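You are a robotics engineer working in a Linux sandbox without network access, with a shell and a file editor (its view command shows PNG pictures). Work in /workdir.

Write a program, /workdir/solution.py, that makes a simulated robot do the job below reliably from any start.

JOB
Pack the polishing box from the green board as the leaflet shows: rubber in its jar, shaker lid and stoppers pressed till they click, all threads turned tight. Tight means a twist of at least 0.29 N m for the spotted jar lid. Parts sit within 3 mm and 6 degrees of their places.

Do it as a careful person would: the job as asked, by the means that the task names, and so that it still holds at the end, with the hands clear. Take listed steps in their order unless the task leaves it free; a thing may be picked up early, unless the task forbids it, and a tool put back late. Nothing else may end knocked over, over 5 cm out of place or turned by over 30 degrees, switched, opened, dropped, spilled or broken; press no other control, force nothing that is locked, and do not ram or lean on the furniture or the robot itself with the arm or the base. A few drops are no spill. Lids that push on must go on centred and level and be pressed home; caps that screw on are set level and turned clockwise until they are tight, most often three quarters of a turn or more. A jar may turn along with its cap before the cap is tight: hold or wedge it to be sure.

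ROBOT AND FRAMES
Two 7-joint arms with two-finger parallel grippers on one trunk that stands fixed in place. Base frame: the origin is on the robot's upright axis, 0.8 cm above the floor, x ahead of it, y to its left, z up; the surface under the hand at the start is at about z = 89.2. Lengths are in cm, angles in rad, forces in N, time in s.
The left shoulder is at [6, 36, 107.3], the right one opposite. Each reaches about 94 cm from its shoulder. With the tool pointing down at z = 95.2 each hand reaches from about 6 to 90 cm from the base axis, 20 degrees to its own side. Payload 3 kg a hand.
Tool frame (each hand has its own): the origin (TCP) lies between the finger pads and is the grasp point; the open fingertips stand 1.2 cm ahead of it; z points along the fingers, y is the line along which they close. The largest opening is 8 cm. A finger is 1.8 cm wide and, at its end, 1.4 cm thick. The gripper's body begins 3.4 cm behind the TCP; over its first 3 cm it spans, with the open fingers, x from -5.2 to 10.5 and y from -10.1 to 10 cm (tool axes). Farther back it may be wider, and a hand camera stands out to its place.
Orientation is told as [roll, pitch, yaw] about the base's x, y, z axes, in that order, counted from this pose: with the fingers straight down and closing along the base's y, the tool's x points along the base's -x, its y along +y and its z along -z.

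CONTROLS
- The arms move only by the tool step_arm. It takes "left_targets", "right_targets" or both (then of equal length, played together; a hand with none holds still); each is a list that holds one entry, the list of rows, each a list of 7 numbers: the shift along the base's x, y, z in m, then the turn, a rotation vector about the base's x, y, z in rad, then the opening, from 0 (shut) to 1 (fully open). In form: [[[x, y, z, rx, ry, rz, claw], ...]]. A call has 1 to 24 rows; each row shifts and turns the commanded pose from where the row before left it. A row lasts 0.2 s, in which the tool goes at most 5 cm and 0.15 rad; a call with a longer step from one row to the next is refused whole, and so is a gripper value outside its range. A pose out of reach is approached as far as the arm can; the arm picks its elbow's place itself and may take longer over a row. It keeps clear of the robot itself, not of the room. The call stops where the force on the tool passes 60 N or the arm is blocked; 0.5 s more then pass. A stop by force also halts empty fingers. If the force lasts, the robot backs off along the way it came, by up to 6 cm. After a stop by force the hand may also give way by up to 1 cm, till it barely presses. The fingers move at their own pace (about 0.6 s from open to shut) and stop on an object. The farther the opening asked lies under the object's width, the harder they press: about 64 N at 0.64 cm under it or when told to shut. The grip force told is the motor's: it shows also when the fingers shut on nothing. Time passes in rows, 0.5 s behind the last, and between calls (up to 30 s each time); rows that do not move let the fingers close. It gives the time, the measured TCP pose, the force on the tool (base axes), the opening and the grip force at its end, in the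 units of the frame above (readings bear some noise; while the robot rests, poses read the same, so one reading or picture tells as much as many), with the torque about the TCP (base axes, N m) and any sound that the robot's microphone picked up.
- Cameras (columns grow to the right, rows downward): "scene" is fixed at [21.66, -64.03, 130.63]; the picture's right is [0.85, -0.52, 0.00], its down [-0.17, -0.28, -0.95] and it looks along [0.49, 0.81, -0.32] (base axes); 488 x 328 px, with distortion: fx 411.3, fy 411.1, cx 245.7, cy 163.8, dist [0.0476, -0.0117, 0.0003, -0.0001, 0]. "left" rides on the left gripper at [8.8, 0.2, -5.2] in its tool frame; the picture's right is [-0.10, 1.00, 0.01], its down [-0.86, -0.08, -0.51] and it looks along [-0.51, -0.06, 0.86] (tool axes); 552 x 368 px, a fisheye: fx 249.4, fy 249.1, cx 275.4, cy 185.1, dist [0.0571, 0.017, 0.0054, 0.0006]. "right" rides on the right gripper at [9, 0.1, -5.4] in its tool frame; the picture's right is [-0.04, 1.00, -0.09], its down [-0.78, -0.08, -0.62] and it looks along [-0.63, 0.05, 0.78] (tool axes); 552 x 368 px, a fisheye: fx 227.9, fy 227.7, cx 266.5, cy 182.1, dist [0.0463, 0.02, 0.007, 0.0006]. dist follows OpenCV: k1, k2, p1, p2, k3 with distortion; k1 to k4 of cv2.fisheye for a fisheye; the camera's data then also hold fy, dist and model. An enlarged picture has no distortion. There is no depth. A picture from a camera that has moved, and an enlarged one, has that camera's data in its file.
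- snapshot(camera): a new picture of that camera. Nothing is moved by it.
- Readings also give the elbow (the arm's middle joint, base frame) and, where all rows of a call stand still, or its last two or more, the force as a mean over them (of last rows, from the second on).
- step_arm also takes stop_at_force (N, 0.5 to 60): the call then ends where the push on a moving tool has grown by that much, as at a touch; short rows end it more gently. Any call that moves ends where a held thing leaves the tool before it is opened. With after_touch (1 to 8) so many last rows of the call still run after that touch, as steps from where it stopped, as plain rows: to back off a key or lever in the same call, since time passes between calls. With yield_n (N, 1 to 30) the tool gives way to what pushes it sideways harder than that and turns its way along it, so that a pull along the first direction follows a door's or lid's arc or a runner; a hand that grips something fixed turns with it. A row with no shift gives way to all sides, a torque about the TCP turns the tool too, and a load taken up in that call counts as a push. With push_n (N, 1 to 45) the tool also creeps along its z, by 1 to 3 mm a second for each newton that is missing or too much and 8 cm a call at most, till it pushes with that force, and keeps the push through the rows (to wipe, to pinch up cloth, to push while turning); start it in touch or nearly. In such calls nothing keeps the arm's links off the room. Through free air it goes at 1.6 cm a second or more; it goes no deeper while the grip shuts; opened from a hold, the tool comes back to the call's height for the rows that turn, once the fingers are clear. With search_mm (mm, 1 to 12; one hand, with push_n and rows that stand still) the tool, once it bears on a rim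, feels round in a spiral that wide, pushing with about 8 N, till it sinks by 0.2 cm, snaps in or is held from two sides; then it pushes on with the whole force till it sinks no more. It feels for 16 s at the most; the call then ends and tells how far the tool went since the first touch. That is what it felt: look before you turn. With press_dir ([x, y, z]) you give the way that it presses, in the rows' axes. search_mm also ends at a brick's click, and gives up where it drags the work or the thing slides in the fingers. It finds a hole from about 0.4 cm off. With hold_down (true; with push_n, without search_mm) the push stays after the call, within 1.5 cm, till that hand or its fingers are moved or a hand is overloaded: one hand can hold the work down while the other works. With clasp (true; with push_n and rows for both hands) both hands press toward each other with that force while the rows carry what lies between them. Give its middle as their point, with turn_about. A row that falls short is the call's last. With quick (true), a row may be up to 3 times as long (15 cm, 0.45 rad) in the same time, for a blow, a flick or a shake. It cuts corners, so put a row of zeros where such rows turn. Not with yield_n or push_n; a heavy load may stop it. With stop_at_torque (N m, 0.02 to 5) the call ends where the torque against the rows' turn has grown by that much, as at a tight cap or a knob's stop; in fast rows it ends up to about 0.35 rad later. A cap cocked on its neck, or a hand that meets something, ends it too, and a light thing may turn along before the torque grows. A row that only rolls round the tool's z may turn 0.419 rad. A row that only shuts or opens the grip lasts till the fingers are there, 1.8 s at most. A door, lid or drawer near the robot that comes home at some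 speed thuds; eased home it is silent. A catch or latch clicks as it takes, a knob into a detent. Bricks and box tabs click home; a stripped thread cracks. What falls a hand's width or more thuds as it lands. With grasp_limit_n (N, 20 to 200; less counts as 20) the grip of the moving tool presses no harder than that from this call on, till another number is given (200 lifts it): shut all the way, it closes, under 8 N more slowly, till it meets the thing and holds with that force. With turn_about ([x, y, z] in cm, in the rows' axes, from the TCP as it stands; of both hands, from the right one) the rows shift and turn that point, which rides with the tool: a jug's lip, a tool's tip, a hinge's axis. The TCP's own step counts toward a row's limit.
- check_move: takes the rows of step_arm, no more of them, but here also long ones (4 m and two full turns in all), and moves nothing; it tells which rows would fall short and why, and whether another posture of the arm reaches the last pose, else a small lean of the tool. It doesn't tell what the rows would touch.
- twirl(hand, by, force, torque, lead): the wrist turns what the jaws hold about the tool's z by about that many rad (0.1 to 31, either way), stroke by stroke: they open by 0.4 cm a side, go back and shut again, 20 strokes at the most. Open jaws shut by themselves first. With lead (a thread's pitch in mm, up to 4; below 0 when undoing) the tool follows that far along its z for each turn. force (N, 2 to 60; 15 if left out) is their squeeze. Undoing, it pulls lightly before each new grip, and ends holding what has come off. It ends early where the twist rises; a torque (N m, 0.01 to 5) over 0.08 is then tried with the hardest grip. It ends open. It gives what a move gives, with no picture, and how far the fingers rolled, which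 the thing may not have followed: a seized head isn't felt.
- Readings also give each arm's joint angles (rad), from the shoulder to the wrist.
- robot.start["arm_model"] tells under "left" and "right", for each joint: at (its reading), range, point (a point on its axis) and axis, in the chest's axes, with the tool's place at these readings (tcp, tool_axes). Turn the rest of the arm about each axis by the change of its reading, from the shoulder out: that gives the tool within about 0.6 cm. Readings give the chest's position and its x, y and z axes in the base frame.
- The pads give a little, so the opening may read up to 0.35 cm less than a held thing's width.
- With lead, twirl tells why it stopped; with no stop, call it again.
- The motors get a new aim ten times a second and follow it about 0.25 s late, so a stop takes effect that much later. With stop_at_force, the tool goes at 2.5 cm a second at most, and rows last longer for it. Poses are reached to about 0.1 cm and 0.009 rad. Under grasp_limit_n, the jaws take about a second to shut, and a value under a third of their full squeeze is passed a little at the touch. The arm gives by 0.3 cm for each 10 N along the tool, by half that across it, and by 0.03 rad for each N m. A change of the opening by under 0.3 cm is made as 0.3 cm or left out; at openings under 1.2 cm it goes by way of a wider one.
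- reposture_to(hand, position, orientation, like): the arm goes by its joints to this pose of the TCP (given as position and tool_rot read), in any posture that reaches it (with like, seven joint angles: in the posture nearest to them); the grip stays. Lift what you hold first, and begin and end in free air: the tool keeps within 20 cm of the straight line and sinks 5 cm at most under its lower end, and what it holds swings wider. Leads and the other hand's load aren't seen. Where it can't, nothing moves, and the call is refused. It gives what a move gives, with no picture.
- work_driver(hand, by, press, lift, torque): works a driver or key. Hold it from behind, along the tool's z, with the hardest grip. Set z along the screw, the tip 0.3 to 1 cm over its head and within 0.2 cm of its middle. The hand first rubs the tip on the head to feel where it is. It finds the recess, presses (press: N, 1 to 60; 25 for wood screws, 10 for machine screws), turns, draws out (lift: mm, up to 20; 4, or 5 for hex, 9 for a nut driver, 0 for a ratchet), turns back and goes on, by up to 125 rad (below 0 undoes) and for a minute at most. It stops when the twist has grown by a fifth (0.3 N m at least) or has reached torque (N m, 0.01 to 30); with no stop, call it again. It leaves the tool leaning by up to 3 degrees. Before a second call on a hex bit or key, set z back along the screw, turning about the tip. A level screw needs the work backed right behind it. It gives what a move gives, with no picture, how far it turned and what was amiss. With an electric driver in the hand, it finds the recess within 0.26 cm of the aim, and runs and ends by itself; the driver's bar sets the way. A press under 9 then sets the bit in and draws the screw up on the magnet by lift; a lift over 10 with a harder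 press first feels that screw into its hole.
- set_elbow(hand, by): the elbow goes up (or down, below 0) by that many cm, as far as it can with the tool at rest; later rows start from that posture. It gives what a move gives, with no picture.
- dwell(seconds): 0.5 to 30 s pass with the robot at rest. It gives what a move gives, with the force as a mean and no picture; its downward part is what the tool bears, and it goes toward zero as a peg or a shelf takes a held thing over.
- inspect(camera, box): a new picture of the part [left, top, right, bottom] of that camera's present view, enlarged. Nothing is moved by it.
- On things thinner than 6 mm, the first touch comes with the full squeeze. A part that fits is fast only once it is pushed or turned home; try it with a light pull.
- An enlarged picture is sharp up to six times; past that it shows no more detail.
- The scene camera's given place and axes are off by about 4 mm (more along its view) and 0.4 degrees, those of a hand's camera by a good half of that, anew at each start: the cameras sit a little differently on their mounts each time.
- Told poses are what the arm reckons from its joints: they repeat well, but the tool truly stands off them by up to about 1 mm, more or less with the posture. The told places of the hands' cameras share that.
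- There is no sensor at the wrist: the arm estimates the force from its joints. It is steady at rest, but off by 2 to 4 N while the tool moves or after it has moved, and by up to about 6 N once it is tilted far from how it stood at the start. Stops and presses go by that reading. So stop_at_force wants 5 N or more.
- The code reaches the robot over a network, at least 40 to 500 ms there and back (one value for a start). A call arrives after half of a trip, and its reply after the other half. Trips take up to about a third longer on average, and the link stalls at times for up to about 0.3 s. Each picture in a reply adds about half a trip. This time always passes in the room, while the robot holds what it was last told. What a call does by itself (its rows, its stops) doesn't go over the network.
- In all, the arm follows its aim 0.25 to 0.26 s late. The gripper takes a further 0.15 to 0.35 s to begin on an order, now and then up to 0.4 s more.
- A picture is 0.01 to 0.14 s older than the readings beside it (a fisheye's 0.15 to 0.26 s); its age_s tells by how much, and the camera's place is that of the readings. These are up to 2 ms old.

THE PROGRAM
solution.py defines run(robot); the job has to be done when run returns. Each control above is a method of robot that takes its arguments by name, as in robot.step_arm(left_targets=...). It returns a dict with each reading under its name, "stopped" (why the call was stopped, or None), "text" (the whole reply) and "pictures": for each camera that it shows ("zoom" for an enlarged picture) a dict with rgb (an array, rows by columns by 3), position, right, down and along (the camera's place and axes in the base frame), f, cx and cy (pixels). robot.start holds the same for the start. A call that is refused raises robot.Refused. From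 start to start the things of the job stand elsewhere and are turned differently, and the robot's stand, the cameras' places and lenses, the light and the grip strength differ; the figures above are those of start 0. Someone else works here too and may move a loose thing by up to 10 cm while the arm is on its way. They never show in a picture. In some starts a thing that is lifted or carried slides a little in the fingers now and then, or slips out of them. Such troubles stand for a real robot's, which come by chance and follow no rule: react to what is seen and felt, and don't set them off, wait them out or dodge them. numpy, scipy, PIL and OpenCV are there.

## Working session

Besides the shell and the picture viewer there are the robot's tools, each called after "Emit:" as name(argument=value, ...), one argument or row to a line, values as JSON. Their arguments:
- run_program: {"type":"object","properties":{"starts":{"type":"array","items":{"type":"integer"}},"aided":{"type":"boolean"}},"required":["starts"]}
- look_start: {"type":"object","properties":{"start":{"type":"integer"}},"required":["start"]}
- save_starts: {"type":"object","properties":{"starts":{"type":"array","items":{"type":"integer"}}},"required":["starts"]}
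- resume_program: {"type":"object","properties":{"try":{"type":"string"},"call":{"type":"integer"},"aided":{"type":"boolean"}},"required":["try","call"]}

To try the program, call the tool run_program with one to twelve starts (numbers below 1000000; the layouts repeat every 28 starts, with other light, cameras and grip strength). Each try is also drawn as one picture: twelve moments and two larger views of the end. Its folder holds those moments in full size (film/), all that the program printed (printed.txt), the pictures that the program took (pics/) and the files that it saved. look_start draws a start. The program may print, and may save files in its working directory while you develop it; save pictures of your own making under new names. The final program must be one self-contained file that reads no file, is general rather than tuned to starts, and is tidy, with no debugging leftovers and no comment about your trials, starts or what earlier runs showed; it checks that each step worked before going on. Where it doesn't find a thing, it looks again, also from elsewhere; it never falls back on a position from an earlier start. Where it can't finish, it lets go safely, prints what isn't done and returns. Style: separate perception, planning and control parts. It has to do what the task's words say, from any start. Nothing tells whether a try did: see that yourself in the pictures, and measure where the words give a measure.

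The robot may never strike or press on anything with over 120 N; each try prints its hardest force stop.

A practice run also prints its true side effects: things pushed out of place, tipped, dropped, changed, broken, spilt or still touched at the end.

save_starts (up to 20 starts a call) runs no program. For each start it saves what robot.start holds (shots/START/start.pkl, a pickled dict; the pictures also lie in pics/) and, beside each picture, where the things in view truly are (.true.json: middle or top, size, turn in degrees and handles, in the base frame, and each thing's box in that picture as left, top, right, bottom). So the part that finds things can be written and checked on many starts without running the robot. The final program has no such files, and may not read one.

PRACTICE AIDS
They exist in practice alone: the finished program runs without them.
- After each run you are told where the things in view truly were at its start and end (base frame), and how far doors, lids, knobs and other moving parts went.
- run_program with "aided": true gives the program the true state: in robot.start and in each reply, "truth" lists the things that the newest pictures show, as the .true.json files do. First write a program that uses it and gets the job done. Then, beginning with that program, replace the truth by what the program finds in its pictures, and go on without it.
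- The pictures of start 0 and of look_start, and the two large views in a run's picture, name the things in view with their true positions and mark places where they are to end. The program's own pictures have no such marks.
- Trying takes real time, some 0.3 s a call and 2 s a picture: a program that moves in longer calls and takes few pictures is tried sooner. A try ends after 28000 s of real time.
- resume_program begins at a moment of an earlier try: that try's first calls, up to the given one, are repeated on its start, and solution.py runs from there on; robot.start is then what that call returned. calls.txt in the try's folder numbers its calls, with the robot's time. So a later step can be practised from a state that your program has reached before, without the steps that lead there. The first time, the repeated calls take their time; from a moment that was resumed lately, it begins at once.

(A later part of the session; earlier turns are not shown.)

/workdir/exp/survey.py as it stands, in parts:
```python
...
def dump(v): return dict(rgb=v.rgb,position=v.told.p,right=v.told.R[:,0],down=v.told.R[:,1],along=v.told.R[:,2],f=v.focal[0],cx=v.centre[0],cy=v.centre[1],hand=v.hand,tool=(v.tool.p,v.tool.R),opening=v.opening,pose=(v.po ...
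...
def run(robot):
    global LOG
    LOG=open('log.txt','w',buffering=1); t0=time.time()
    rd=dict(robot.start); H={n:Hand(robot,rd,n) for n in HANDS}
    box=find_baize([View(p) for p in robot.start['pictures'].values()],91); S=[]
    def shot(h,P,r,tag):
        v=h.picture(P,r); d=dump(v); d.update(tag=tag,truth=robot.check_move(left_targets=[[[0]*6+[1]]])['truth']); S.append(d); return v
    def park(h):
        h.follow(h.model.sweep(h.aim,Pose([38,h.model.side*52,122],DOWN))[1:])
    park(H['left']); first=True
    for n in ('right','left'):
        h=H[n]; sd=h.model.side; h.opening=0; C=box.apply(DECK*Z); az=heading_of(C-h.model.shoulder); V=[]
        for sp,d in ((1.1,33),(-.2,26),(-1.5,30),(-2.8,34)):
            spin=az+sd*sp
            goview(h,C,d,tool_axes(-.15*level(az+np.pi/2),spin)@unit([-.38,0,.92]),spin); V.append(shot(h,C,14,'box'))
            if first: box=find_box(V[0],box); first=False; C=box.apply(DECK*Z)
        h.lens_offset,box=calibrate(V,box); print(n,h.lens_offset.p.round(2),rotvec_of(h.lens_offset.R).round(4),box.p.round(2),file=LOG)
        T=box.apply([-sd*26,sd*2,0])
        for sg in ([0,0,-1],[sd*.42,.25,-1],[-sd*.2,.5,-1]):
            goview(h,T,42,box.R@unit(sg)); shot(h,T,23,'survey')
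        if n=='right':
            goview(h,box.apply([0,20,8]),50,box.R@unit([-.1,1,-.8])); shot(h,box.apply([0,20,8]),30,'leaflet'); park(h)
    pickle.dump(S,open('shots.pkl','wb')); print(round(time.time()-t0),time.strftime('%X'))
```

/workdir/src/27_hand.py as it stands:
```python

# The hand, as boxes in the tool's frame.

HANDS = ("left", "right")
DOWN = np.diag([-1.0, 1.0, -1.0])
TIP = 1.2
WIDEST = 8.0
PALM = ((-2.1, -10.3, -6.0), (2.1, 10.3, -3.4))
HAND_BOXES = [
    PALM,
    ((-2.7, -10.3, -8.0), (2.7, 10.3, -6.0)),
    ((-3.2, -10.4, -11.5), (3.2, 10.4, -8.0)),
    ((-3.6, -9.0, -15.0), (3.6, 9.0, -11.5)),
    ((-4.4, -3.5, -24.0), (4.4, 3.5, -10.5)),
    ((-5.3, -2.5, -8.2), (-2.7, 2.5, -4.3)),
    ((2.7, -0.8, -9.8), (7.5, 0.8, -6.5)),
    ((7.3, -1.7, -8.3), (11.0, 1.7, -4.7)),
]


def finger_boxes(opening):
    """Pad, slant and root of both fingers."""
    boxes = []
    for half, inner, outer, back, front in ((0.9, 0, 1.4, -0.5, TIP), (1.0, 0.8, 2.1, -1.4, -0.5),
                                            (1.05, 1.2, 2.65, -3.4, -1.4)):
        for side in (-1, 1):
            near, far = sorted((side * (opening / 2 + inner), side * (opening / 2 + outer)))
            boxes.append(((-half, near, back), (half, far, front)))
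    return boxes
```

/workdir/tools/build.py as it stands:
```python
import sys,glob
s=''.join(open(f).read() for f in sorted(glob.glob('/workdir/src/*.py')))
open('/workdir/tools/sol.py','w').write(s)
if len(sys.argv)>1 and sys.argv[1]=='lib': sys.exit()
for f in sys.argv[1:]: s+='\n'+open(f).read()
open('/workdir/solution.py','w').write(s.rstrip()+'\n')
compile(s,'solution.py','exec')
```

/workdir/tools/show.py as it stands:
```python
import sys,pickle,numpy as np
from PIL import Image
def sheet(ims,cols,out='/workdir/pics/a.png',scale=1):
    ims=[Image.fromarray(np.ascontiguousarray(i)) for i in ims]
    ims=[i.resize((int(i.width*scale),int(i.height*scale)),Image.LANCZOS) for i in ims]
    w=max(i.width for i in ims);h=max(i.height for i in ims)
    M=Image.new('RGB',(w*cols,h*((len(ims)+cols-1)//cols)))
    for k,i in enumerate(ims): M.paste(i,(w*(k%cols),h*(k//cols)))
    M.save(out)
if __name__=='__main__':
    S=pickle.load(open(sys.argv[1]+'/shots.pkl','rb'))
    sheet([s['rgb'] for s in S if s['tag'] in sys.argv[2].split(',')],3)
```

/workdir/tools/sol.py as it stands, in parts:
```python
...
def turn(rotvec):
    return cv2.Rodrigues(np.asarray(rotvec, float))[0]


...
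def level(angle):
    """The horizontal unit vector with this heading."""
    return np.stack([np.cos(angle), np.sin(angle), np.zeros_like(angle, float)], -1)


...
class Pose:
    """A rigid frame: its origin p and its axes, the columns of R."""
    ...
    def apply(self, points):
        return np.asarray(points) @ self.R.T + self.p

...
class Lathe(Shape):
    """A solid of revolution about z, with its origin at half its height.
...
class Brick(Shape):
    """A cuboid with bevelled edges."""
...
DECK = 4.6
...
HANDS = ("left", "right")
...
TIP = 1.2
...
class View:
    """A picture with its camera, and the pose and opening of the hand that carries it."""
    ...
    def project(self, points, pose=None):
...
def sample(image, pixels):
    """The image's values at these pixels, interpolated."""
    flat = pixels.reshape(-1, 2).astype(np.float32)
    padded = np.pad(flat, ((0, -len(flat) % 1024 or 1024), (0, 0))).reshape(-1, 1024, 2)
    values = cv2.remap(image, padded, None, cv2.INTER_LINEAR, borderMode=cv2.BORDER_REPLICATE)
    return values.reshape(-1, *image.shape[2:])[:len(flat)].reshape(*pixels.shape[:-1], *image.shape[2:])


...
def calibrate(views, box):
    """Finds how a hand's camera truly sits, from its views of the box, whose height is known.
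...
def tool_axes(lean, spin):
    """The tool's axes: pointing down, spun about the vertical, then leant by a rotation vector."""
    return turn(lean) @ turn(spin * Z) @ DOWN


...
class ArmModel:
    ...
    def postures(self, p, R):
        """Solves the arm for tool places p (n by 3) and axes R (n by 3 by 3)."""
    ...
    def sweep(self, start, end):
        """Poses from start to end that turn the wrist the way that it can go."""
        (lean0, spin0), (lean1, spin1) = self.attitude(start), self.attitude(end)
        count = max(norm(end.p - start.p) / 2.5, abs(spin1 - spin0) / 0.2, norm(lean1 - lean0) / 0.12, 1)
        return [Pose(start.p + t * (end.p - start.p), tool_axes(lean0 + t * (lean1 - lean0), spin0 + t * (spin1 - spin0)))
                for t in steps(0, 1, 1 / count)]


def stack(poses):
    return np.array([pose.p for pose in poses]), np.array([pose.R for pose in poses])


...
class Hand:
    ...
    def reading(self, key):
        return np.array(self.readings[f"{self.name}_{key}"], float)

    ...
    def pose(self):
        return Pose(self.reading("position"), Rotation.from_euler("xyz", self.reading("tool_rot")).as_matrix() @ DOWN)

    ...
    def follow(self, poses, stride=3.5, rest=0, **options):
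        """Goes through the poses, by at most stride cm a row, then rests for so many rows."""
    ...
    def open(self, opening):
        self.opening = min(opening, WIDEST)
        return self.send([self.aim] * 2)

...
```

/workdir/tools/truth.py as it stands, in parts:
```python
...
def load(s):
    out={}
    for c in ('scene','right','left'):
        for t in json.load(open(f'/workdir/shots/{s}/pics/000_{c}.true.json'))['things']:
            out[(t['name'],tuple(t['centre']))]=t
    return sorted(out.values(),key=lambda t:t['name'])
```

```bash
cd /workdir && python3 -c "
import pickle,sys
sys.path.insert(0,'tools')
from show import *
ims=[]
for s in (1,7,9,14,16,21):
    S=pickle.load(open(f'runs/013_start{s}/shots.pkl','rb'))
    ims+=[S[4]['rgb'],S[12]['rgb']]
sheet(ims,4,scale=.8)
"
```

```text
(no output)
```

View /workdir/pics/a.png

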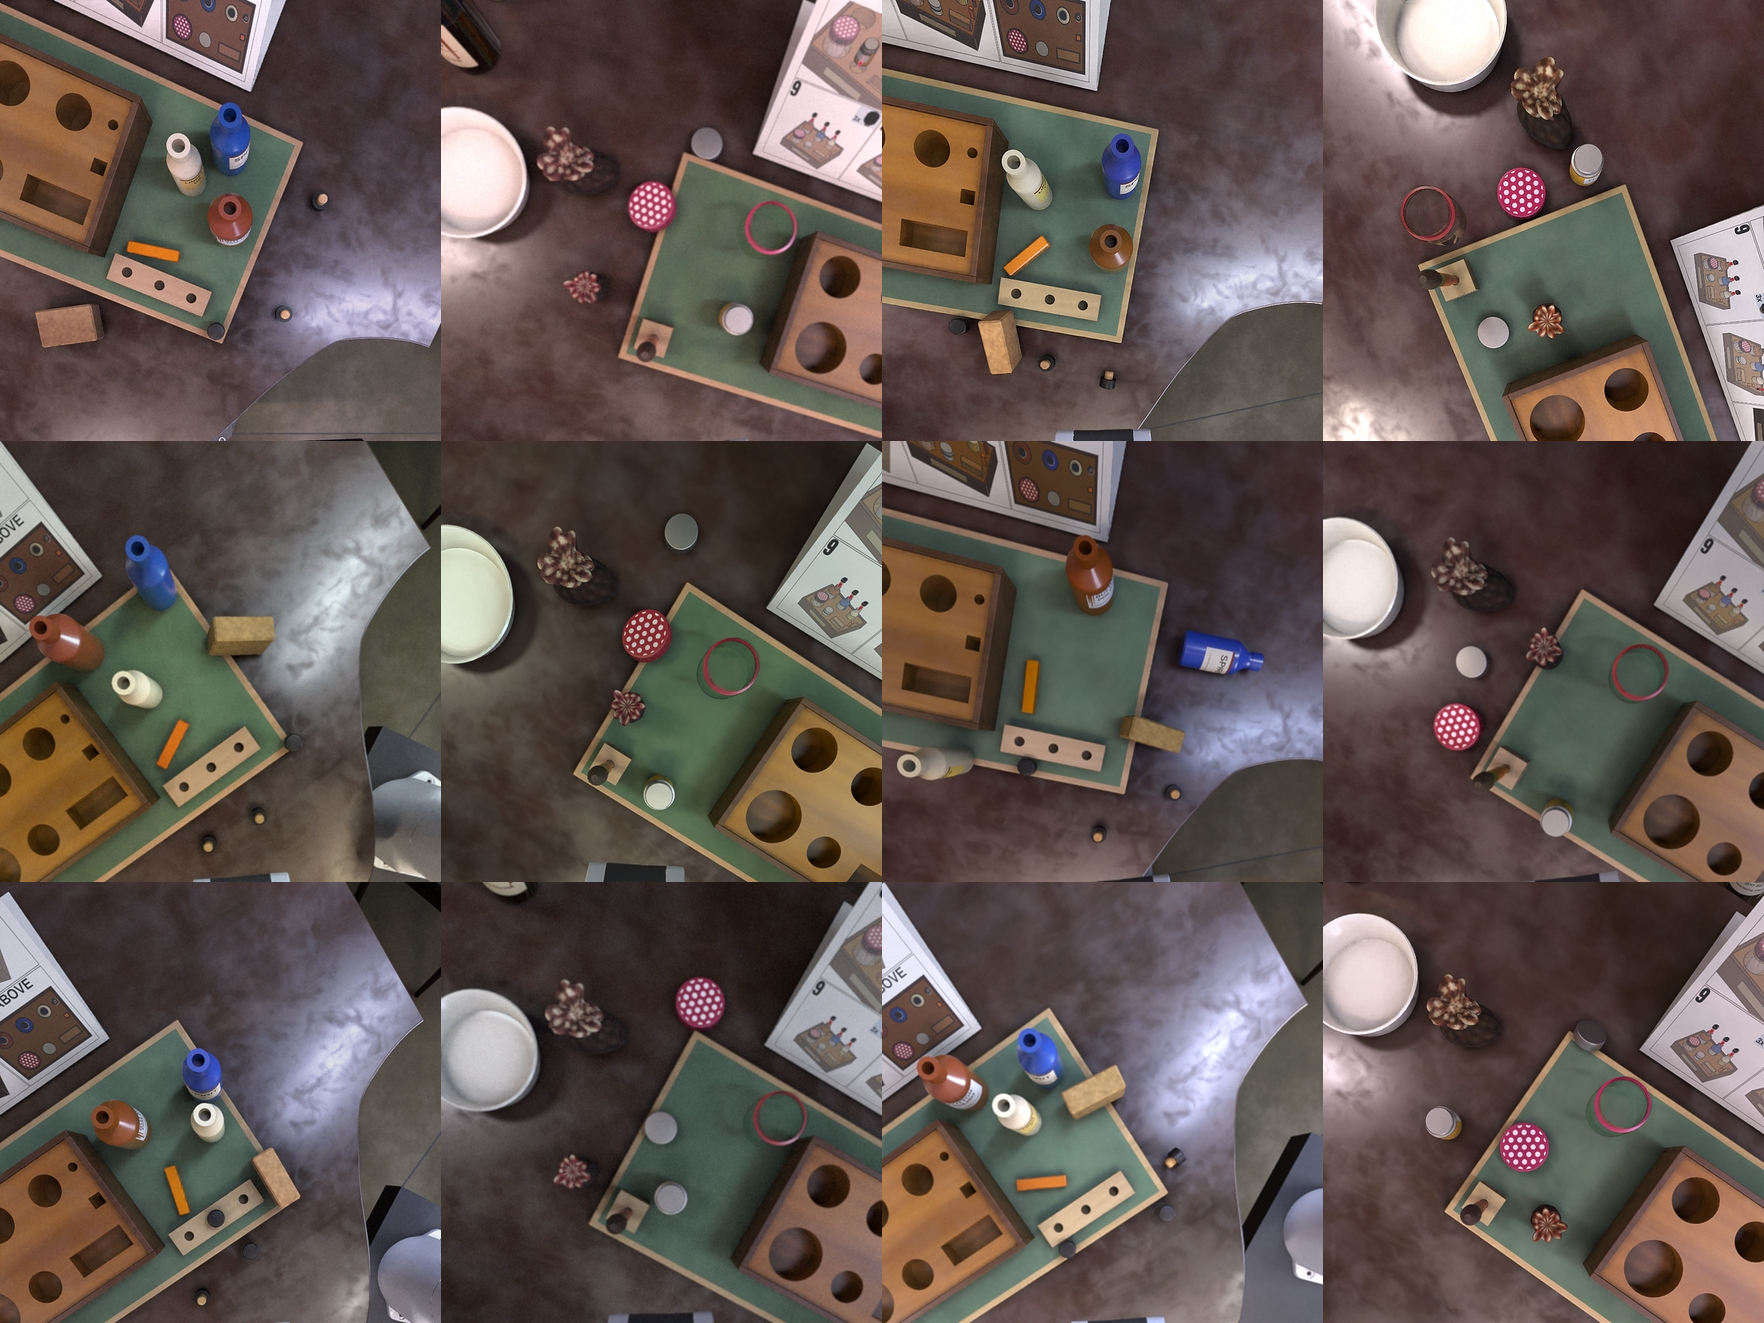

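```bash
cd /workdir && python3 - <<'E'
s=open('exp/survey.py').read()
s=s.replace("""S.append(d); return v
""","""S.append(d)
        w=dict(robot.snapshot(camera=h.name)['pictures'][h.name]); w.update(tag='wide',hand=h.name,tool=(h.pose.p,h.pose.R),opening=h.width,truth=d['truth']); S.append(w)
        return v
""")
s=s.replace("""        T=box.apply([-sd*26""","""        D=box.apply([1,0,DECK+TIP]); R=tool_axes(np.zeros(3),az-sd*.7)
        if np.isfinite(h.model.postures((D+2*Z)[None],R[None]).cost[0]):
            h.follow(h.model.sweep(h.aim,Pose(D+14*Z-7*level(az),R))[1:]+[Pose(D+1*Z,R)],rest=2)
            f0=h.reading('ft_force'); h.follow([Pose(D-.8*Z,R)],stride=.08,stop_at_force=6)
            print('touch',n,h.pose.p[2]-TIP,f0,h.reading('ft_force'),[t['foot_top_z'] for t in rd['truth'] if 'box' in t['name']],file=LOG)
            h.follow([Pose(D+2*Z,R),Pose(D+14*Z-7*level(az),R)])
        T=box.apply([-sd*26""")
open('exp/survey.py','w').write(s)
E
python3 tools/build.py exp/survey.py
```

```text
(no output)
```

Emit:
run_program(
  starts=[5,6,8,11,13,15,17,19],
  aided=true,
)

```text
start 5: the program ran to its end; ended at 116 s after 86 calls; force stops 0; side effects: none; picture: runs/014_start5/film.png
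truly, at the start (base frame, cm): stone polish bottle middle [63.6, -30.0, 95.7], turned -67.0 degrees; stone spirit bottle middle [62.3, -36.2, 95.7], turned 169.0 degrees; stone oil bottle middle [56.6, -30.1, 95.7], turned 167.0 degrees; small rubber jar middle [59.6, 18.5, 94.2], turned 153.0 degrees; small polishing rubber middle [65.4, 10.4, 93.6], turned 124.0 degrees; pumice shaker middle [50.9, 10.2, 93.0], turned -78.0 degrees; short polish brush middle [53.8, 17.2, 97.1], turned -72.0 degrees; shellac stick middle [49.6, -26.2, 91.5], turned 137.0 degrees; small cork block middle [53.2, -37.8, 93.0], turned 167.0 degrees; cork stopper middle [45.7, -23.0, 92.3], turned 178.0 degrees; cork stopper middle [40.3, -33.6, 91.9], turned 130.0 degrees; cork stopper middle [40.4, -23.0, 90.7], turned 163.0 degrees; spotted jar lid middle [78.3, 16.1, 90.9], turned -168.0 degrees; shaker lid middle [72.1, 10.1, 91.4], turned -148.0 degrees; fitted polishing box middle [57.4, -9.5, 93.3], turned -101.0 degrees; baize work board middle [57.6, -9.6, 91.5], turned -101.0 degrees
truly, at the end (base frame, cm): stone polish bottle middle [63.6, -30.0, 95.7], turned -67.0 degrees; stone spirit bottle middle [62.3, -36.2, 95.7], turned 169.0 degrees; stone oil bottle middle [56.6, -30.1, 95.7], turned 167.0 degrees; small rubber jar middle [59.6, 18.5, 94.2], turned 153.0 degrees; small polishing rubber middle [65.4, 10.4, 93.6], turned 124.0 degrees; pumice shaker middle [50.9, 10.2, 93.0], turned -78.0 degrees; short polish brush middle [53.8, 17.2, 97.1], turned -72.0 degrees; shellac stick middle [49.6, -26.2, 91.5], turned 120.0 degrees; small cork block middle [53.2, -37.8, 93.0], turned 167.0 degrees; cork stopper middle [45.7, -23.0, 92.3], turned 178.0 degrees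; cork stopper middle [40.3, -33.6, 91.9], turned 130.0 degrees; cork stopper middle [40.4, -23.0, 90.7], turned 163.0 degrees; spotted jar lid middle [78.3, 16.1, 90.9], turned -168.0 degrees; shaker lid middle [72.1, 10.1, 91.4], turned -148.0 degrees; fitted polishing box middle [57.4, -9.5, 93.3], turned -101.0 degrees; baize work board middle [57.6, -9.6, 91.5], turned -101.0 degrees
119 03:32:05

start 6: the program ran to its end; ended at 88 s after 82 calls; force stops 0; side effects: none; picture: runs/014_start6/film.png
truly, at the start (base frame, cm): stone polish bottle middle [81.8, -8.7, 96.5], turned 169.0 degrees; stone spirit bottle middle [75.7, -16.7, 96.5], turned -85.0 degrees; stone oil bottle middle [75.1, -10.2, 96.5], turned -111.0 degrees; small rubber jar middle [88.5, 23.1, 95.0], turned -93.0 degrees; small polishing rubber middle [76.2, 25.3, 94.3], turned -169.0 degrees; pumice shaker middle [70.5, 30.8, 93.8], turned -128.0 degrees; short polish brush middle [71.6, 36.0, 97.9], turned 3.0 degrees; shellac stick middle [66.7, -7.4, 92.2], turned 143.0 degrees; small cork block middle [70.6, -18.9, 93.8], turned 150.0 degrees; cork stopper middle [56.0, -13.7, 91.5], turned 111.0 degrees; cork stopper middle [59.2, 4.1, 91.5], turned -172.0 degrees; cork stopper middle [60.4, -18.9, 91.5], turned -121.0 degrees; spotted jar lid middle [83.1, 34.3, 92.3], turned -145.0 degrees; shaker lid middle [83.7, 46.9, 90.9], turned -127.0 degrees; fitted polishing box middle [75.1, 9.3, 94.1], turned -102.0 degrees; baize work board middle [75.3, 9.2, 92.3], turned -102.0 degrees
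truly, at the end (base frame, cm): stone polish bottle middle [81.8, -8.7, 96.5], turned 169.0 degrees; stone spirit bottle middle [75.7, -16.7, 96.5], turned -85.0 degrees; stone oil bottle middle [75.1, -10.2, 96.5], turned -111.0 degrees; small rubber jar middle [88.5, 23.1, 95.0], turned -93.0 degrees; small polishing rubber middle [76.2, 25.3, 94.3], turned -169.0 degrees; pumice shaker middle [70.5, 30.8, 93.8], turned -128.0 degrees; short polish brush middle [71.6, 36.0, 97.9], turned 3.0 degrees; shellac stick middle [66.7, -7.4, 92.2], turned 148.0 degrees; small cork block middle [70.6, -18.9, 93.8], turned 150.0 degrees; cork stopper middle [56.0, -13.7, 91.5], turned 111.0 degrees; cork stopper middle [59.2, 4.1, 91.5], turned -172.0 degrees; cork stopper middle [60.4, -18.9, 91.5], turned -121.0 degrees; spotted jar lid middle [83.1, 34.3, 92.3], turned -145.0 degrees; shaker lid middle [83.7, 46.9, 90.9], turned -127.0 degrees; fitted polishing box middle [75.1, 9.3, 94.1], turned -102.0 degrees; baize work board middle [75.3, 9.2, 92.3], turned -102.0 degrees
96 03:31:40

start 8: the program ran to its end; ended at 91 s after 86 calls; force stops 0; side effects: none; picture: runs/014_start8/film.png
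truly, at the start (base frame, cm): stone polish bottle middle [67.2, -15.0, 95.9], turned 127.0 degrees; stone spirit bottle middle [66.6, -26.0, 95.9], turned 118.0 degrees; stone oil bottle middle [47.5, -18.7, 95.9], turned -129.0 degrees; small rubber jar middle [71.9, 26.7, 94.4], turned -76.0 degrees; small polishing rubber middle [88.7, 29.8, 92.5], turned -57.0 degrees; pumice shaker middle [64.3, 21.9, 93.2], turned -24.0 degrees; short polish brush middle [65.1, 32.4, 97.3], turned -55.0 degrees; shellac stick middle [55.7, -12.9, 91.7], turned 114.0 degrees; small cork block middle [57.1, -21.0, 93.2], turned 98.0 degrees; cork stopper middle [60.3, -15.5, 92.1], turned 180.0 degrees; cork stopper middle [40.6, -18.3, 90.9], turned 162.0 degrees; cork stopper middle [45.0, -7.5, 90.9], turned -35.0 degrees; spotted jar lid middle [73.4, 35.6, 91.2], turned -42.0 degrees; shaker lid middle [80.1, 26.1, 91.6], turned -36.0 degrees; fitted polishing box middle [64.6, 5.5, 93.5], turned -110.0 degrees; baize work board middle [64.8, 5.4, 91.7], turned -110.0 degrees
truly, at the end (base frame, cm): stone polish bottle middle [67.2, -15.0, 95.9], turned 127.0 degrees; stone spirit bottle middle [66.6, -26.0, 95.9], turned 118.0 degrees; stone oil bottle middle [47.5, -18.7, 95.9], turned -129.0 degrees; small rubber jar middle [71.9, 26.7, 94.4], turned -76.0 degrees; small polishing rubber middle [88.7, 29.8, 92.5], turned -57.0 degrees; pumice shaker middle [64.3, 21.9, 93.2], turned -24.0 degrees; short polish brush middle [65.1, 32.4, 97.3], turned -55.0 degrees; shellac stick middle [55.7, -12.9, 91.7], turned 113.0 degrees; small cork block middle [57.1, -21.0, 93.2], turned 98.0 degrees; cork stopper middle [60.3, -15.5, 92.1], turned 180.0 degrees; cork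 stopper middle [40.6, -18.3, 90.9], turned 162.0 degrees; cork stopper middle [45.0, -7.5, 90.9], turned -35.0 degrees; spotted jar lid middle [73.4, 35.6, 91.2], turned -42.0 degrees; shaker lid middle [80.1, 26.1, 91.6], turned -36.0 degrees; fitted polishing box middle [64.6, 5.5, 93.5], turned -110.0 degrees; baize work board middle [64.8, 5.4, 91.7], turned -110.0 degrees
101 03:31:12

start 11: the program ran to its end; ended at 96 s after 86 calls; force stops 0; side effects: none; picture: runs/014_start11/film.png
truly, at the start (base frame, cm): stone polish bottle middle [65.7, -13.9, 95.3], turned 13.0 degrees; stone spirit bottle middle [63.6, -22.1, 95.3], turned 136.0 degrees; stone oil bottle middle [59.5, -10.0, 95.3], turned -89.0 degrees; small rubber jar middle [73.6, 19.5, 93.8], turned -64.0 degrees; small polishing rubber middle [65.0, 40.2, 92.0], turned 96.0 degrees; pumice shaker middle [77.6, 31.0, 92.6], turned -85.0 degrees; short polish brush middle [58.5, 32.1, 96.7], turned 52.0 degrees; shellac stick middle [55.6, -11.6, 91.1], turned 144.0 degrees; small cork block middle [56.1, -18.4, 92.6], turned -160.0 degrees; cork stopper middle [43.5, -19.1, 91.5], turned 120.0 degrees; cork stopper middle [42.9, -5.2, 90.3], turned 82.0 degrees; cork stopper middle [48.2, -19.1, 91.5], turned 19.0 degrees; spotted jar lid middle [58.4, 26.7, 91.1], turned -172.0 degrees; shaker lid middle [83.6, 36.7, 89.8], turned -27.0 degrees; fitted polishing box middle [61.3, 5.3, 92.9], turned -103.0 degrees; leaflet middle [86.3, -0.5, 102.5], turned -103.0 degrees
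truly, at the end (base frame, cm): stone polish bottle middle [65.7, -13.9, 95.3], turned 13.0 degrees; stone spirit bottle middle [63.6, -22.1, 95.3], turned 136.0 degrees; stone oil bottle middle [59.5, -10.0, 95.3], turned -89.0 degrees; small rubber jar middle [73.6, 19.5, 93.8], turned -64.0 degrees; small polishing rubber middle [65.0, 40.2, 92.0], turned 96.0 degrees; pumice shaker middle [77.6, 31.0, 92.6], turned -85.0 degrees; short polish brush middle [58.5, 32.1, 96.7], turned 52.0 degrees; shellac stick middle [55.6, -11.6, 91.1], turned 144.0 degrees; small cork block middle [56.1, -18.4, 92.6], turned -160.0 degrees; cork stopper middle [43.5, -19.1, 91.5], turned 120.0 degrees; cork stopper middle [42.9, -5.2, 90.3], turned 82.0 degrees; cork stopper middle [48.2, -19.1, 91.5], turned 19.0 degrees; spotted jar lid middle [58.4, 26.7, 91.1], turned -172.0 degrees; shaker lid middle [83.6, 36.7, 89.8], turned -27.0 degrees; fitted polishing box middle [61.3, 5.3, 92.9], turned -103.0 degrees; baize work board middle [61.5, 5.2, 91.1], turned -103.0 degrees
109 03:31:20

start 13: the program ran to its end; ended at 106 s after 86 calls; force stops 0; side effects: none; picture: runs/014_start13/film.png
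truly, at the start (base frame, cm): stone polish bottle middle [66.5, -28.4, 95.4], turned -16.0 degrees; stone spirit bottle middle [65.0, -44.7, 91.3], turned 166.0 degrees; stone oil bottle middle [64.1, -21.4, 95.4], turned -61.0 degrees; small rubber jar middle [79.6, 8.4, 93.9], turned 23.0 degrees; small polishing rubber middle [83.8, 24.2, 92.0], turned 96.0 degrees; pumice shaker middle [75.0, 22.1, 92.7], turned 16.0 degrees; short polish brush middle [69.8, 22.1, 96.8], turned -84.0 degrees; shellac stick middle [56.5, -19.3, 91.1], turned 128.0 degrees; small cork block middle [58.7, -28.8, 92.7], turned -37.0 degrees; cork stopper middle [43.0, -26.8, 90.4], turned -83.0 degrees; cork stopper middle [45.4, -17.7, 90.4], turned 116.0 degrees; cork stopper middle [49.9, -13.7, 91.6], turned -6.0 degrees; spotted jar lid middle [73.8, 29.6, 90.0], turned -66.0 degrees; shaker lid middle [93.6, 11.9, 89.8], turned -104.0 degrees; fitted polishing box middle [67.3, -4.7, 93.0], turned -114.0 degrees; baize work board middle [67.5, -4.8, 91.2], turned -114.0 degrees
truly, at the end (base frame, cm): stone polish bottle middle [66.5, -28.4, 95.4], turned -16.0 degrees; stone spirit bottle middle [65.0, -44.7, 91.3], turned 166.0 degrees; stone oil bottle middle [64.1, -21.4, 95.4], turned -61.0 degrees; small rubber jar middle [79.6, 8.4, 93.9], turned 23.0 degrees; small polishing rubber middle [83.8, 24.2, 92.0], turned 96.0 degrees; pumice shaker middle [75.0, 22.1, 92.7], turned 16.0 degrees; short polish brush middle [69.8, 22.1, 96.8], turned -84.0 degrees; shellac stick middle [56.5, -19.3, 91.1], turned 128.0 degrees; small cork block middle [58.7, -28.8, 92.7], turned -37.0 degrees; cork stopper middle [43.0, -26.8, 90.4], turned -83.0 degrees; cork stopper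 middle [45.4, -17.7, 90.4], turned 116.0 degrees; cork stopper middle [49.9, -13.7, 91.6], turned -6.0 degrees; spotted jar lid middle [73.8, 29.6, 90.0], turned -66.0 degrees; shaker lid middle [93.6, 11.9, 89.8], turned -104.0 degrees; fitted polishing box middle [67.3, -4.7, 93.0], turned -114.0 degrees; baize work board middle [67.5, -4.8, 91.2], turned -114.0 degrees
111 03:31:54

start 15: the program ran to its end; ended at 97 s after 82 calls; force stops 0; side effects: none; picture: runs/014_start15/film.png
truly, at the start (base frame, cm): stone polish bottle middle [75.5, -6.1, 95.9], turned 136.0 degrees; stone spirit bottle middle [74.6, -13.3, 95.9], turned 16.0 degrees; stone oil bottle middle [70.1, -3.3, 95.9], turned -142.0 degrees; small rubber jar middle [90.2, 33.9, 94.4], turned 12.0 degrees; small polishing rubber middle [77.6, 42.5, 93.7], turned -58.0 degrees; pumice shaker middle [71.2, 32.7, 93.2], turned -123.0 degrees; short polish brush middle [72.7, 41.0, 97.3], turned -58.0 degrees; shellac stick middle [66.1, -4.8, 91.6], turned 134.0 degrees; small cork block middle [66.8, -18.4, 91.1], turned 12.0 degrees; cork stopper middle [57.0, -12.5, 90.9], turned 78.0 degrees; cork stopper middle [58.8, 6.4, 92.1], turned 67.0 degrees; cork stopper middle [54.5, -1.0, 90.9], turned -177.0 degrees; spotted jar lid middle [82.5, 35.1, 91.7], turned -86.0 degrees; shaker lid middle [98.7, 38.6, 90.3], turned -6.0 degrees; fitted polishing box middle [74.1, 14.1, 93.5], turned -106.0 degrees
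truly, at the end (base frame, cm): stone polish bottle middle [75.5, -6.1, 95.9], turned 136.0 degrees; stone spirit bottle middle [74.6, -13.3, 95.9], turned 16.0 degrees; stone oil bottle middle [70.1, -3.3, 95.9], turned -142.0 degrees; small rubber jar middle [90.2, 33.9, 94.4], turned 12.0 degrees; small polishing rubber middle [77.6, 42.5, 93.7], turned -58.0 degrees; pumice shaker middle [71.2, 32.7, 93.2], turned -123.0 degrees; short polish brush middle [72.7, 41.0, 97.3], turned -58.0 degrees; shellac stick middle [66.1, -4.8, 91.6], turned 144.0 degrees; small cork block middle [66.8, -18.4, 91.1], turned 12.0 degrees; cork stopper middle [57.0, -12.5, 90.9], turned 78.0 degrees; cork stopper middle [58.8, 6.4, 92.1], turned 67.0 degrees; cork stopper middle [54.5, -1.0, 90.9], turned -177.0 degrees; spotted jar lid middle [82.5, 35.1, 91.7], turned -86.0 degrees; shaker lid middle [98.7, 38.6, 90.3], turned -6.0 degrees; fitted polishing box middle [74.1, 14.1, 93.5], turned -106.0 degrees; baize work board middle [74.3, 14.0, 91.7], turned -106.0 degrees
104 03:31:15

start 17: the program ran to its end; ended at 89 s after 86 calls; force stops 0; side effects: none; picture: runs/014_start17/film.png
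truly, at the start (base frame, cm): stone polish bottle middle [62.1, -28.3, 95.6], turned -65.0 degrees; stone spirit bottle middle [60.3, -36.6, 95.6], turned 148.0 degrees; stone oil bottle middle [46.1, -10.8, 95.6], turned -74.0 degrees; small rubber jar middle [74.8, 7.7, 94.1], turned 88.0 degrees; small polishing rubber middle [68.2, 16.9, 93.4], turned 40.0 degrees; pumice shaker middle [63.2, 17.7, 92.9], turned -146.0 degrees; short polish brush middle [59.8, 20.0, 97.0], turned 57.0 degrees; shellac stick middle [52.3, -25.2, 91.3], turned 117.0 degrees; small cork block middle [53.8, -39.4, 90.8], turned -175.0 degrees; cork stopper middle [44.7, -16.4, 91.8], turned 20.0 degrees; cork stopper middle [52.4, -31.1, 91.8], turned 47.0 degrees; cork stopper middle [38.0, -31.6, 90.6], turned 166.0 degrees; spotted jar lid middle [78.1, 20.4, 90.8], turned 101.0 degrees; shaker lid middle [69.6, 28.0, 90.0], turned 56.0 degrees; leaflet middle [84.9, -14.8, 102.7], turned -108.0 degrees; fitted polishing box middle [60.5, -6.9, 93.2], turned -108.0 degrees
truly, at the end (base frame, cm): stone polish bottle middle [62.1, -28.3, 95.6], turned -65.0 degrees; stone spirit bottle middle [60.3, -36.6, 95.6], turned 148.0 degrees; stone oil bottle middle [46.1, -10.8, 95.6], turned -74.0 degrees; small rubber jar middle [74.8, 7.7, 94.1], turned 88.0 degrees; small polishing rubber middle [68.2, 16.9, 93.4], turned 40.0 degrees; pumice shaker middle [63.2, 17.7, 92.9], turned -146.0 degrees; short polish brush middle [59.8, 20.0, 97.0], turned 57.0 degrees; shellac stick middle [52.3, -25.2, 91.3], turned 123.0 degrees; small cork block middle [53.8, -39.4, 90.8], turned -175.0 degrees; cork stopper middle [44.7, -16.4, 91.8], turned 20.0 degrees; cork stopper middle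 [52.4, -31.1, 91.8], turned 47.0 degrees; cork stopper middle [38.0, -31.6, 90.6], turned 166.0 degrees; spotted jar lid middle [78.1, 20.4, 90.8], turned 101.0 degrees; shaker lid middle [69.6, 28.0, 90.0], turned 56.0 degrees; fitted polishing box middle [60.5, -6.9, 93.2], turned -108.0 degrees; baize work board middle [60.7, -7.0, 91.4], turned -108.0 degrees
102 03:31:46

start 19: the program ran to its end; ended at 90 s after 86 calls; force stops 0; side effects: none; picture: runs/014_start19/film.png
truly, at the start (base frame, cm): stone polish bottle middle [67.7, -23.9, 96.8], turned 120.0 degrees; stone spirit bottle middle [63.8, -37.3, 92.7], turned 161.0 degrees; stone oil bottle middle [63.9, -16.2, 96.8], turned -139.0 degrees; small rubber jar middle [81.1, 15.1, 95.3], turned -23.0 degrees; small polishing rubber middle [67.3, 18.4, 94.6], turned 33.0 degrees; pumice shaker middle [90.1, 25.0, 92.9], turned -112.0 degrees; short polish brush middle [66.1, 28.5, 98.2], turned 108.0 degrees; shellac stick middle [56.5, -12.0, 92.6], turned 136.0 degrees; small cork block middle [52.8, -22.1, 94.1], turned -175.0 degrees; cork stopper middle [45.1, -13.9, 91.8], turned 31.0 degrees; cork stopper middle [46.6, -8.9, 91.7], turned 77.0 degrees; cork stopper middle [43.7, -20.3, 91.8], turned -21.0 degrees; spotted jar lid middle [78.1, 25.4, 92.6], turned -55.0 degrees; shaker lid middle [71.5, 36.7, 91.3], turned -85.0 degrees; fitted polishing box middle [66.1, 1.5, 94.4], turned -109.0 degrees; leaflet middle [90.4, -6.9, 104.0], turned -109.0 degrees
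truly, at the end (base frame, cm): stone polish bottle middle [67.7, -23.9, 96.8], turned 120.0 degrees; stone spirit bottle middle [63.8, -37.3, 92.7], turned 161.0 degrees; stone oil bottle middle [63.9, -16.2, 96.8], turned -139.0 degrees; small rubber jar middle [81.1, 15.1, 95.3], turned -23.0 degrees; small polishing rubber middle [67.3, 18.4, 94.6], turned 33.0 degrees; pumice shaker middle [90.1, 25.0, 92.9], turned -112.0 degrees; short polish brush middle [66.1, 28.5, 98.2], turned 108.0 degrees; shellac stick middle [56.5, -12.0, 92.6], turned 138.0 degrees; small cork block middle [52.8, -22.1, 94.1], turned -175.0 degrees; cork stopper middle [45.1, -13.9, 91.8], turned 31.0 degrees; cork stopper middle [46.6, -8.9, 91.7], turned 77.0 degrees; cork stopper middle [43.7, -20.3, 91.8], turned -21.0 degrees; spotted jar lid middle [78.1, 25.4, 92.6], turned -55.0 degrees; shaker lid middle [71.5, 36.7, 91.3], turned -85.0 degrees; fitted polishing box middle [66.1, 1.5, 94.4], turned -109.0 degrees; baize work board middle [66.3, 1.5, 92.6], turned -109.0 degrees
104 03:31:15
```

```bash
cd /workdir && grep -h touch runs/014_*/log.txt; cat > tools/data.py <<'E'
import sys,pickle,glob,re
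sys.path.insert(0,'/workdir/tools')
from sol import *
from show import sheet
RUNS={int(re.search(r'start(\d+)',d)[1]):d for d in sorted(glob.glob('/workdir/runs/01[2345]_start*'))}
def mkview(d):
    v=View(d,d['hand'],Pose(*d['tool']),d['opening']); v.tag=d['tag']; return v
def truths(S):
    T={}
    for s in S:
        for t in s['truth']: T[(t['name'],tuple(np.round(t['centre']) if 'stopper' in t['name'] else ()))]=t
    return list(T.values())
def load(s):
    S=pickle.load(open(RUNS[s]+'/shots.pkl','rb')); T=truths(S); V=[mkview(d) for d in S]
    try: cal,box=pickle.load(open(RUNS[s]+'/cal.pkl','rb'))
    except FileNotFoundError:
        b=[t for t in T if 'box' in t['name']][0]
        z=np.mean([t['centre'][2]-h for t in T for n,h in (('box',2.5),('board',.7),('stick',.65)) if n in t['name']])
        box=Pose([*b['centre'][:2],z],turn(np.radians(b['yaw'])*Z)); cal={}
        for h in HANDS: cal[h],box=calibrate([v for v in V if v.tag=='box' and v.hand==h],box)
        pickle.dump((cal,box),open(RUNS[s]+'/cal.pkl','wb'))
    for v in V: v.pose=v.told*cal[v.hand]
    return V,box,T
def ortho(v,box,x0,x1,y0,y1,z,res):
    xs,ys=np.arange(x0,x1,res),np.arange(y1,y0,-res)
    P=np.stack([*np.meshgrid(xs,ys),np.full((len(ys),len(xs)),z)],-1)
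    return sample(v.rgb,v.project(box.apply(P)))
E
python3 tools/build.py lib; python3 - <<'E'
import sys; sys.path.insert(0,'tools')
from data import *
ims=[]
def G(im,x0,y1,res):
    im=np.ascontiguousarray(im.astype(np.uint8))
    for i in range(0,im.shape[1],int(1/res)):
        im[::4,i]=255; cv2.putText(im,str(int(x0+i*res)),(i+1,10),0,.35,(255,255,0))
    for i in range(0,im.shape[0],int(1/res)):
        im[i,::4]=255; cv2.putText(im,str(int(y1-i*res)),(0,i+10),0,.35,(255,255,0))
    return im
for z1,z2 in ((1.4,2.6),):
  A=[];B=[];C=[]
  for s in (2,10,28,12):
    V,box,T=load(s); sv=[v for v in V if v.tag=='survey']
    A+=[ortho(v,box,10,28,-14,-5,z1,.025) for v in sv[:3]]; B+=[ortho(v,box,-30,-12,-14,-5,z2,.025) for v in sv[3:]]
    C+=[ortho(v,box,-4,14,0,9,5.0,.025) for v in V if v.tag=='box']
  ims+=[G(np.median(A,0),10,-5,.025),G(np.median(B,0),-30,-5,.025),G(np.clip(np.median(C,0)*1.5,0,255),-4,9,.025)]
sheet(ims,2)
# sharpness by height
for nm,reg,sl in (('rack',(14,24,-10,-8),slice(0,3)),('holder',(-26.5,-24,-10.2,-7.8),slice(3,6))):
  for s in (2,10,28):
    V,box,T=load(s); sv=[v for v in V if v.tag=='survey'][sl]
    zs=np.arange(.8,3.2,.05); e=[np.std([(lambda a:a/a.mean())(ortho(v,box,*reg,z,.05).astype(float)) for v in sv],0).mean() for z in zs]; print(nm,s,zs[np.argmin(e)].round(2))
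E
```

```text
touch right 95.03999999999999 [-0.5  2.4  0.8] [0.5 1.7 0.9] [[90.4, 95.4]]
touch left 95.0 [-0.7 -0.2 -0.1] [ 0.6 -0.6  1. ] [[90.4, 95.4]]
touch right 95.1 [-1.   0.8 -0.5] [0.7 0.4 0.2] [[90.5, 95.5]]
touch left 95.14999999999999 [-1.  -0.8 -0.4] [-0.6 -1.2  0.3] [[90.5, 95.5]]
touch left 95.63 [ 1.6 -1.1 -0.6] [-0.6 -1.3 -0.7] [[91.0, 96.0]]
touch right 95.32 [-1.8  0.4  1.1] [-0.1 -0.5  2.5] [[90.7, 95.7]]
touch left 95.27 [ 4.1  0.8 -1.2] [ 2.7 -0.3  1.4] [[90.7, 95.7]]
touch right 96.56 [ 1.4 -1.3  0.8] [ 1.3 -1.6 -0.1] [[91.9, 96.9]]
touch left 96.61999999999999 [ 0.5 -0.4 -0.3] [0.6 0.  0.1] [[91.9, 96.9]]
touch right 95.42 [ 0.2  0.2 -0.8] [2.3 0.2 1.4] [[90.8, 95.8]]
touch left 95.47 [1.4 2.8 0.9] [0.8 2.1 1.6] [[90.8, 95.8]]
touch left 96.22 [-1.1  3.1  1.4] [-1.2  0.7  2.3] [[91.6, 96.6]]
touch right 95.61 [ 0.3 -0.3 -1.4] [0.5 0.5 0.5] [[91.0, 96.0]]
touch left 95.57 [-0.2 -0.2 -1.3] [-0.3  0.2  0.8] [[91.0, 96.0]]
rack 2 1.35
rack 10 1.4
rack 28 1.35
holder 2 2.55
holder 10 2.5
holder 28 2.5
```

View /workdir/pics/a.png

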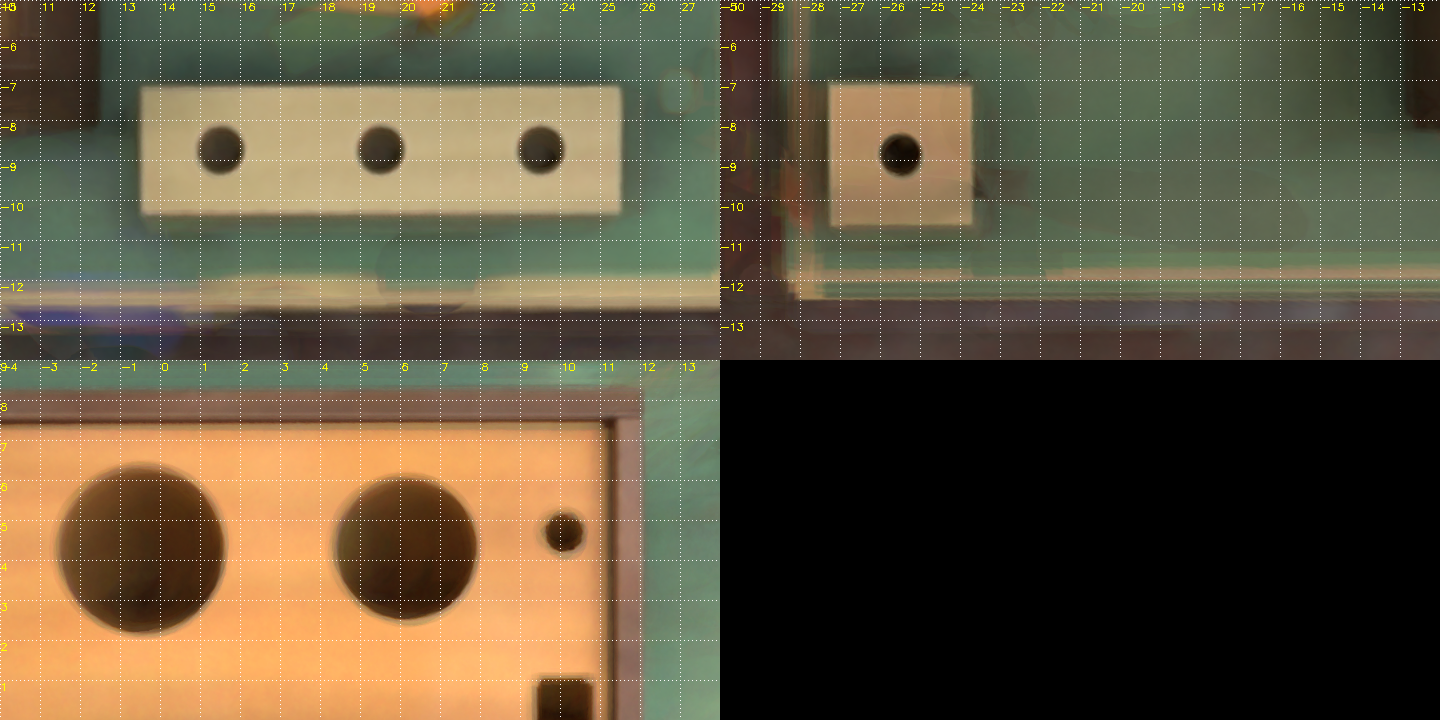

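```bash
cd /workdir && git init -q . 2>/dev/null; printf 'runs\nshots\npics\nstart0\n*.pkl\n__pycache__\n' > .gitignore; mv src/27_hand.py src/24_hand.py; cat > src/25_kit.py <<'E'


# The box and the board. Places are given in the box's frame: the origin lies under its
# middle on the board, x runs along the row of bottles toward the brush, y from the front
# to that row.

TABLE, DECK = -1.2, 4.6
BOX_SIZE = (24.2, 16.6, 5.0)
BAIZE_SIZE = (56.4, 24.4)
TERRACES = [
    ((0.0, 0.2), (58.0, 26.0), 0.0),
    ((19.5, -8.8), (12.0, 3.2), 1.4),
    ((-25.5, -8.8), (3.6, 3.6), 2.6),
    ((0.0, 0.0), BOX_SIZE[:2], BOX_SIZE[2]),
    ((0.0, 0.0), (22.6, 15.0), DECK),
]
POCKETS = {
    "polish": ((-7.8, 4.4), (4.76,)),
    "spirit": ((-0.5, 4.4), (4.16,)),
    "oil": ((6.2, 4.4), (3.56,)),
    "brush": ((10.2, 4.8), (1.0,)),
    "stick": ((10.2, 0.4), (1.44, 1.44)),
    "jar": ((-7.2, -3.8), (5.96,)),
    "shaker": ((-0.3, -4.2), (3.66,)),
    "block": ((7.2, -4.4), (6.76, 2.76)),
}


# The loose parts.

LINE = True


def bottle_shape(r, paint):
    return Lathe([(0, 0), (r - 0.17, 0, paint), (r, 0.17, paint), (r, 2.4, paint), (r, 6.0, ""), (r, 6.4, paint),
                  (0.95, 8.0, paint), (0.95, 8.5, paint), (1.03, 8.6, paint), (1.03, 9.8, paint),
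                  (0.58, 9.8, paint, LINE), (0.58, 8.2, ""), (0, 8.2, "")])


SHAPES = {
    "jar": Lathe([(0, 0), (2.9, 0, ""), (2.9, 3.6, ""), (2.5, 5.0, ""), (2.8, 5.3, ""), (2.5, 5.6, ""), (2.5, 6.8, ""),
                  (0, 6.8, "")]),
    "ring": Lathe([(2.5, 0), (2.82, 0, "red"), (2.82, 0.2, "red"), (2.5, 0.2, "red"), (2.5, 0, "red")]),
    "rubber": Lathe([(0, 0), (1.2, 0, "cloth"), (1.7, 0.7, "cloth"), (1.7, 1.5, "cloth"), (1.1, 4.0, "cloth"),
                     (1.8, 5.0, "frill"), (1.6, 5.4, "frill"), (0, 5.2, "frill")]),
    "jar lid": Lathe([(0, 1.2), (2.6, 1.2, "red"), (2.6, 0, "red"), (2.8, 0, "red"), (2.8, 1.25, "red"),
                      (2.65, 1.4, "red"), (0, 1.4, "red")]),
    "shaker": Lathe([(0, 0), (1.75, 0, "tin"), (1.75, 0.3, "tin"), (1.75, 3.4, "yellow"), (1.75, 3.7, "tin"),
                     (1.57, 3.7, "tin"), (1.57, 4.4, "tin"), (0, 4.4, "tin")]),
    "shaker lid": Lathe([(0, 0.95), (1.65, 0.95, "tin"), (1.65, 0, "tin"), (1.85, 0, "tin"), (1.85, 0.95, "tin"),
                         (1.7, 1.1, "tin"), (0, 1.1, "tin")]),
    "stick": Brick((1.3, 1.3, 6.0), 0.05, "amber"),
    "block": Brick((6.6, 2.6, 4.4), 0.2, "cork"),
    "polish": bottle_shape(2.3, "brown"),
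    "spirit": bottle_shape(2.0, "blue"),
    "oil": bottle_shape(1.7, "cream"),
    "stopper": Lathe([(0, 0), (0.43, 0, "cork"), (0.55, 0.15, "cork"), (0.55, 1.0, "cork", LINE), (1.05, 1.0, "black"),
                      (1.05, 2.05, "black"), (0.9, 2.2, "black"), (0, 2.2, "black")]),
    "brush": Lathe([(0, 0), (0.42, 0, "handle"), (0.45, 3.8, "handle"), (0.65, 5.5, "handle"), (0.65, 8.3, "handle"),
                    (0.68, 8.35, ""), (0.68, 9.5, "brass"), (0.9, 10.7, "bristle"), (0.3, 12.4, "bristle"),
                    (0, 12.4, "bristle")]),
}
E
python3 tools/build.py lib; for r in 003_start0 004_start0 006_start0 007_start0 008_start24; do python3 - <<E
import pickle,os
if os.path.exists('runs/$r/shots.pkl'):
    S=pickle.load(open('runs/$r/shots.pkl','rb')); print('$r',[(i,s['tag']) for i,s in enumerate(S)])
E
done; python3 -c "
import pickle; print(pickle.load(open('exp/cal0.pkl','rb')))"; cat exp/m3.py | head -40
```

```text
006_start0 [(0, 'box'), (1, 'box'), (2, 'holes'), (3, 'rack'), (4, 'spirit'), (5, 'two'), (6, 'block'), (7, 'stop'), (8, 'stop2'), (9, 'two'), (10, 'spirit'), (11, 'box'), (12, 'box'), (13, 'box'), (14, 'jar'), (15, 'rubber'), (16, 'lid'), (17, 'slid'), (18, 'jar'), (19, 'rubber'), (20, 'lid'), (21, 'brush')]
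007_start0 [(0, 'hand'), (1, 'finger'), (2, 'hand'), (3, 'finger'), (4, 'own'), (5, 'own'), (6, 'own'), (7, 'hand'), (8, 'finger'), (9, 'hand'), (10, 'finger'), (11, 'own'), (12, 'own'), (13, 'own')]
008_start24 [(0, 'jar'), (1, 'rubber'), (2, 'rubber'), (3, 'lid'), (4, 'lid')]
(array([68.58113353, 14.73723527, 90.27512088, -1.81140813]), {'right': array([ 3.21275462e-01,  6.26074819e-03, -1.13737140e-01, -7.60963137e-05,
        3.91629922e-03,  5.90500371e-04]), 'left': array([ 0.25618234, -0.0688322 , -0.36002399, -0.00575329, -0.00279127,
       -0.00353416])})
exec(open('/workdir/exp/m2.py').read().split("if __name__=='__main__':\n")[0])
xb,D=pickle.load(open('/workdir/exp/cal0.pkl','rb'))
def side(i,foot,axis,R,Hh,ppc):
    p=S[i]; d=D[p['hand']]; e=cam(p,d).p-foot; x=unit(np.cross(axis,e)); F=Pose(foot,np.c_[x,axis,np.cross(x,axis)])
    xs=np.arange(-R,R,1/ppc); ys=np.arange(Hh,-.5,-1/ppc); o=ortho(p,F,xs,ys,d)
    o=np.ascontiguousarray((255*(o/255.)**.6).astype(np.uint8)[...,::-1])
    for gx in np.arange(-int(R),R,.5):
        for gy in np.arange(0,Hh,.5):
            c=(int(round((gx+R)*ppc)),int(round((Hh-gy)*ppc))); big=gx%1==0 and gy%1==0
            cv2.circle(o,c,2 if big else 1,(0,255,0),-1)
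            if big and gx==0: cv2.putText(o,str(int(gy)),c,0,.4,(0,255,255))
    return np.pad(o,((0,1000-len(o)),(0,4),(0,0)))
A=np.array
a=[side(9,A([67.9,-2.6,90.4]),Z,2.2,10.4,90),side(9,A([74.8,-4.9,90.4]),Z,2.8,10.4,90),side(21,A([65.4,44.1,90.4]),Z,1.4,12.6,75),
 side(18,A([68.9,51,89.2]),Z,3.3,7.4,75),side(19,A([77,48.2,89.2]),Z,2.3,6,75),side(20,A([69.9,34.2,90.4]),Z,2.2,5,90)]
s=side(7,A([51.1,2.3,89.2]),Z,1.4,2.6,120); a[3][620:,:s.shape[1]]=s[:380]
s=side(14,A([65.4,44.1,97.4]),Z,1.4,6,75); a[5][500:,:s.shape[1]]=s[:500]
cv2.imwrite('/workdir/pics/a.png',np.hstack(a))
```

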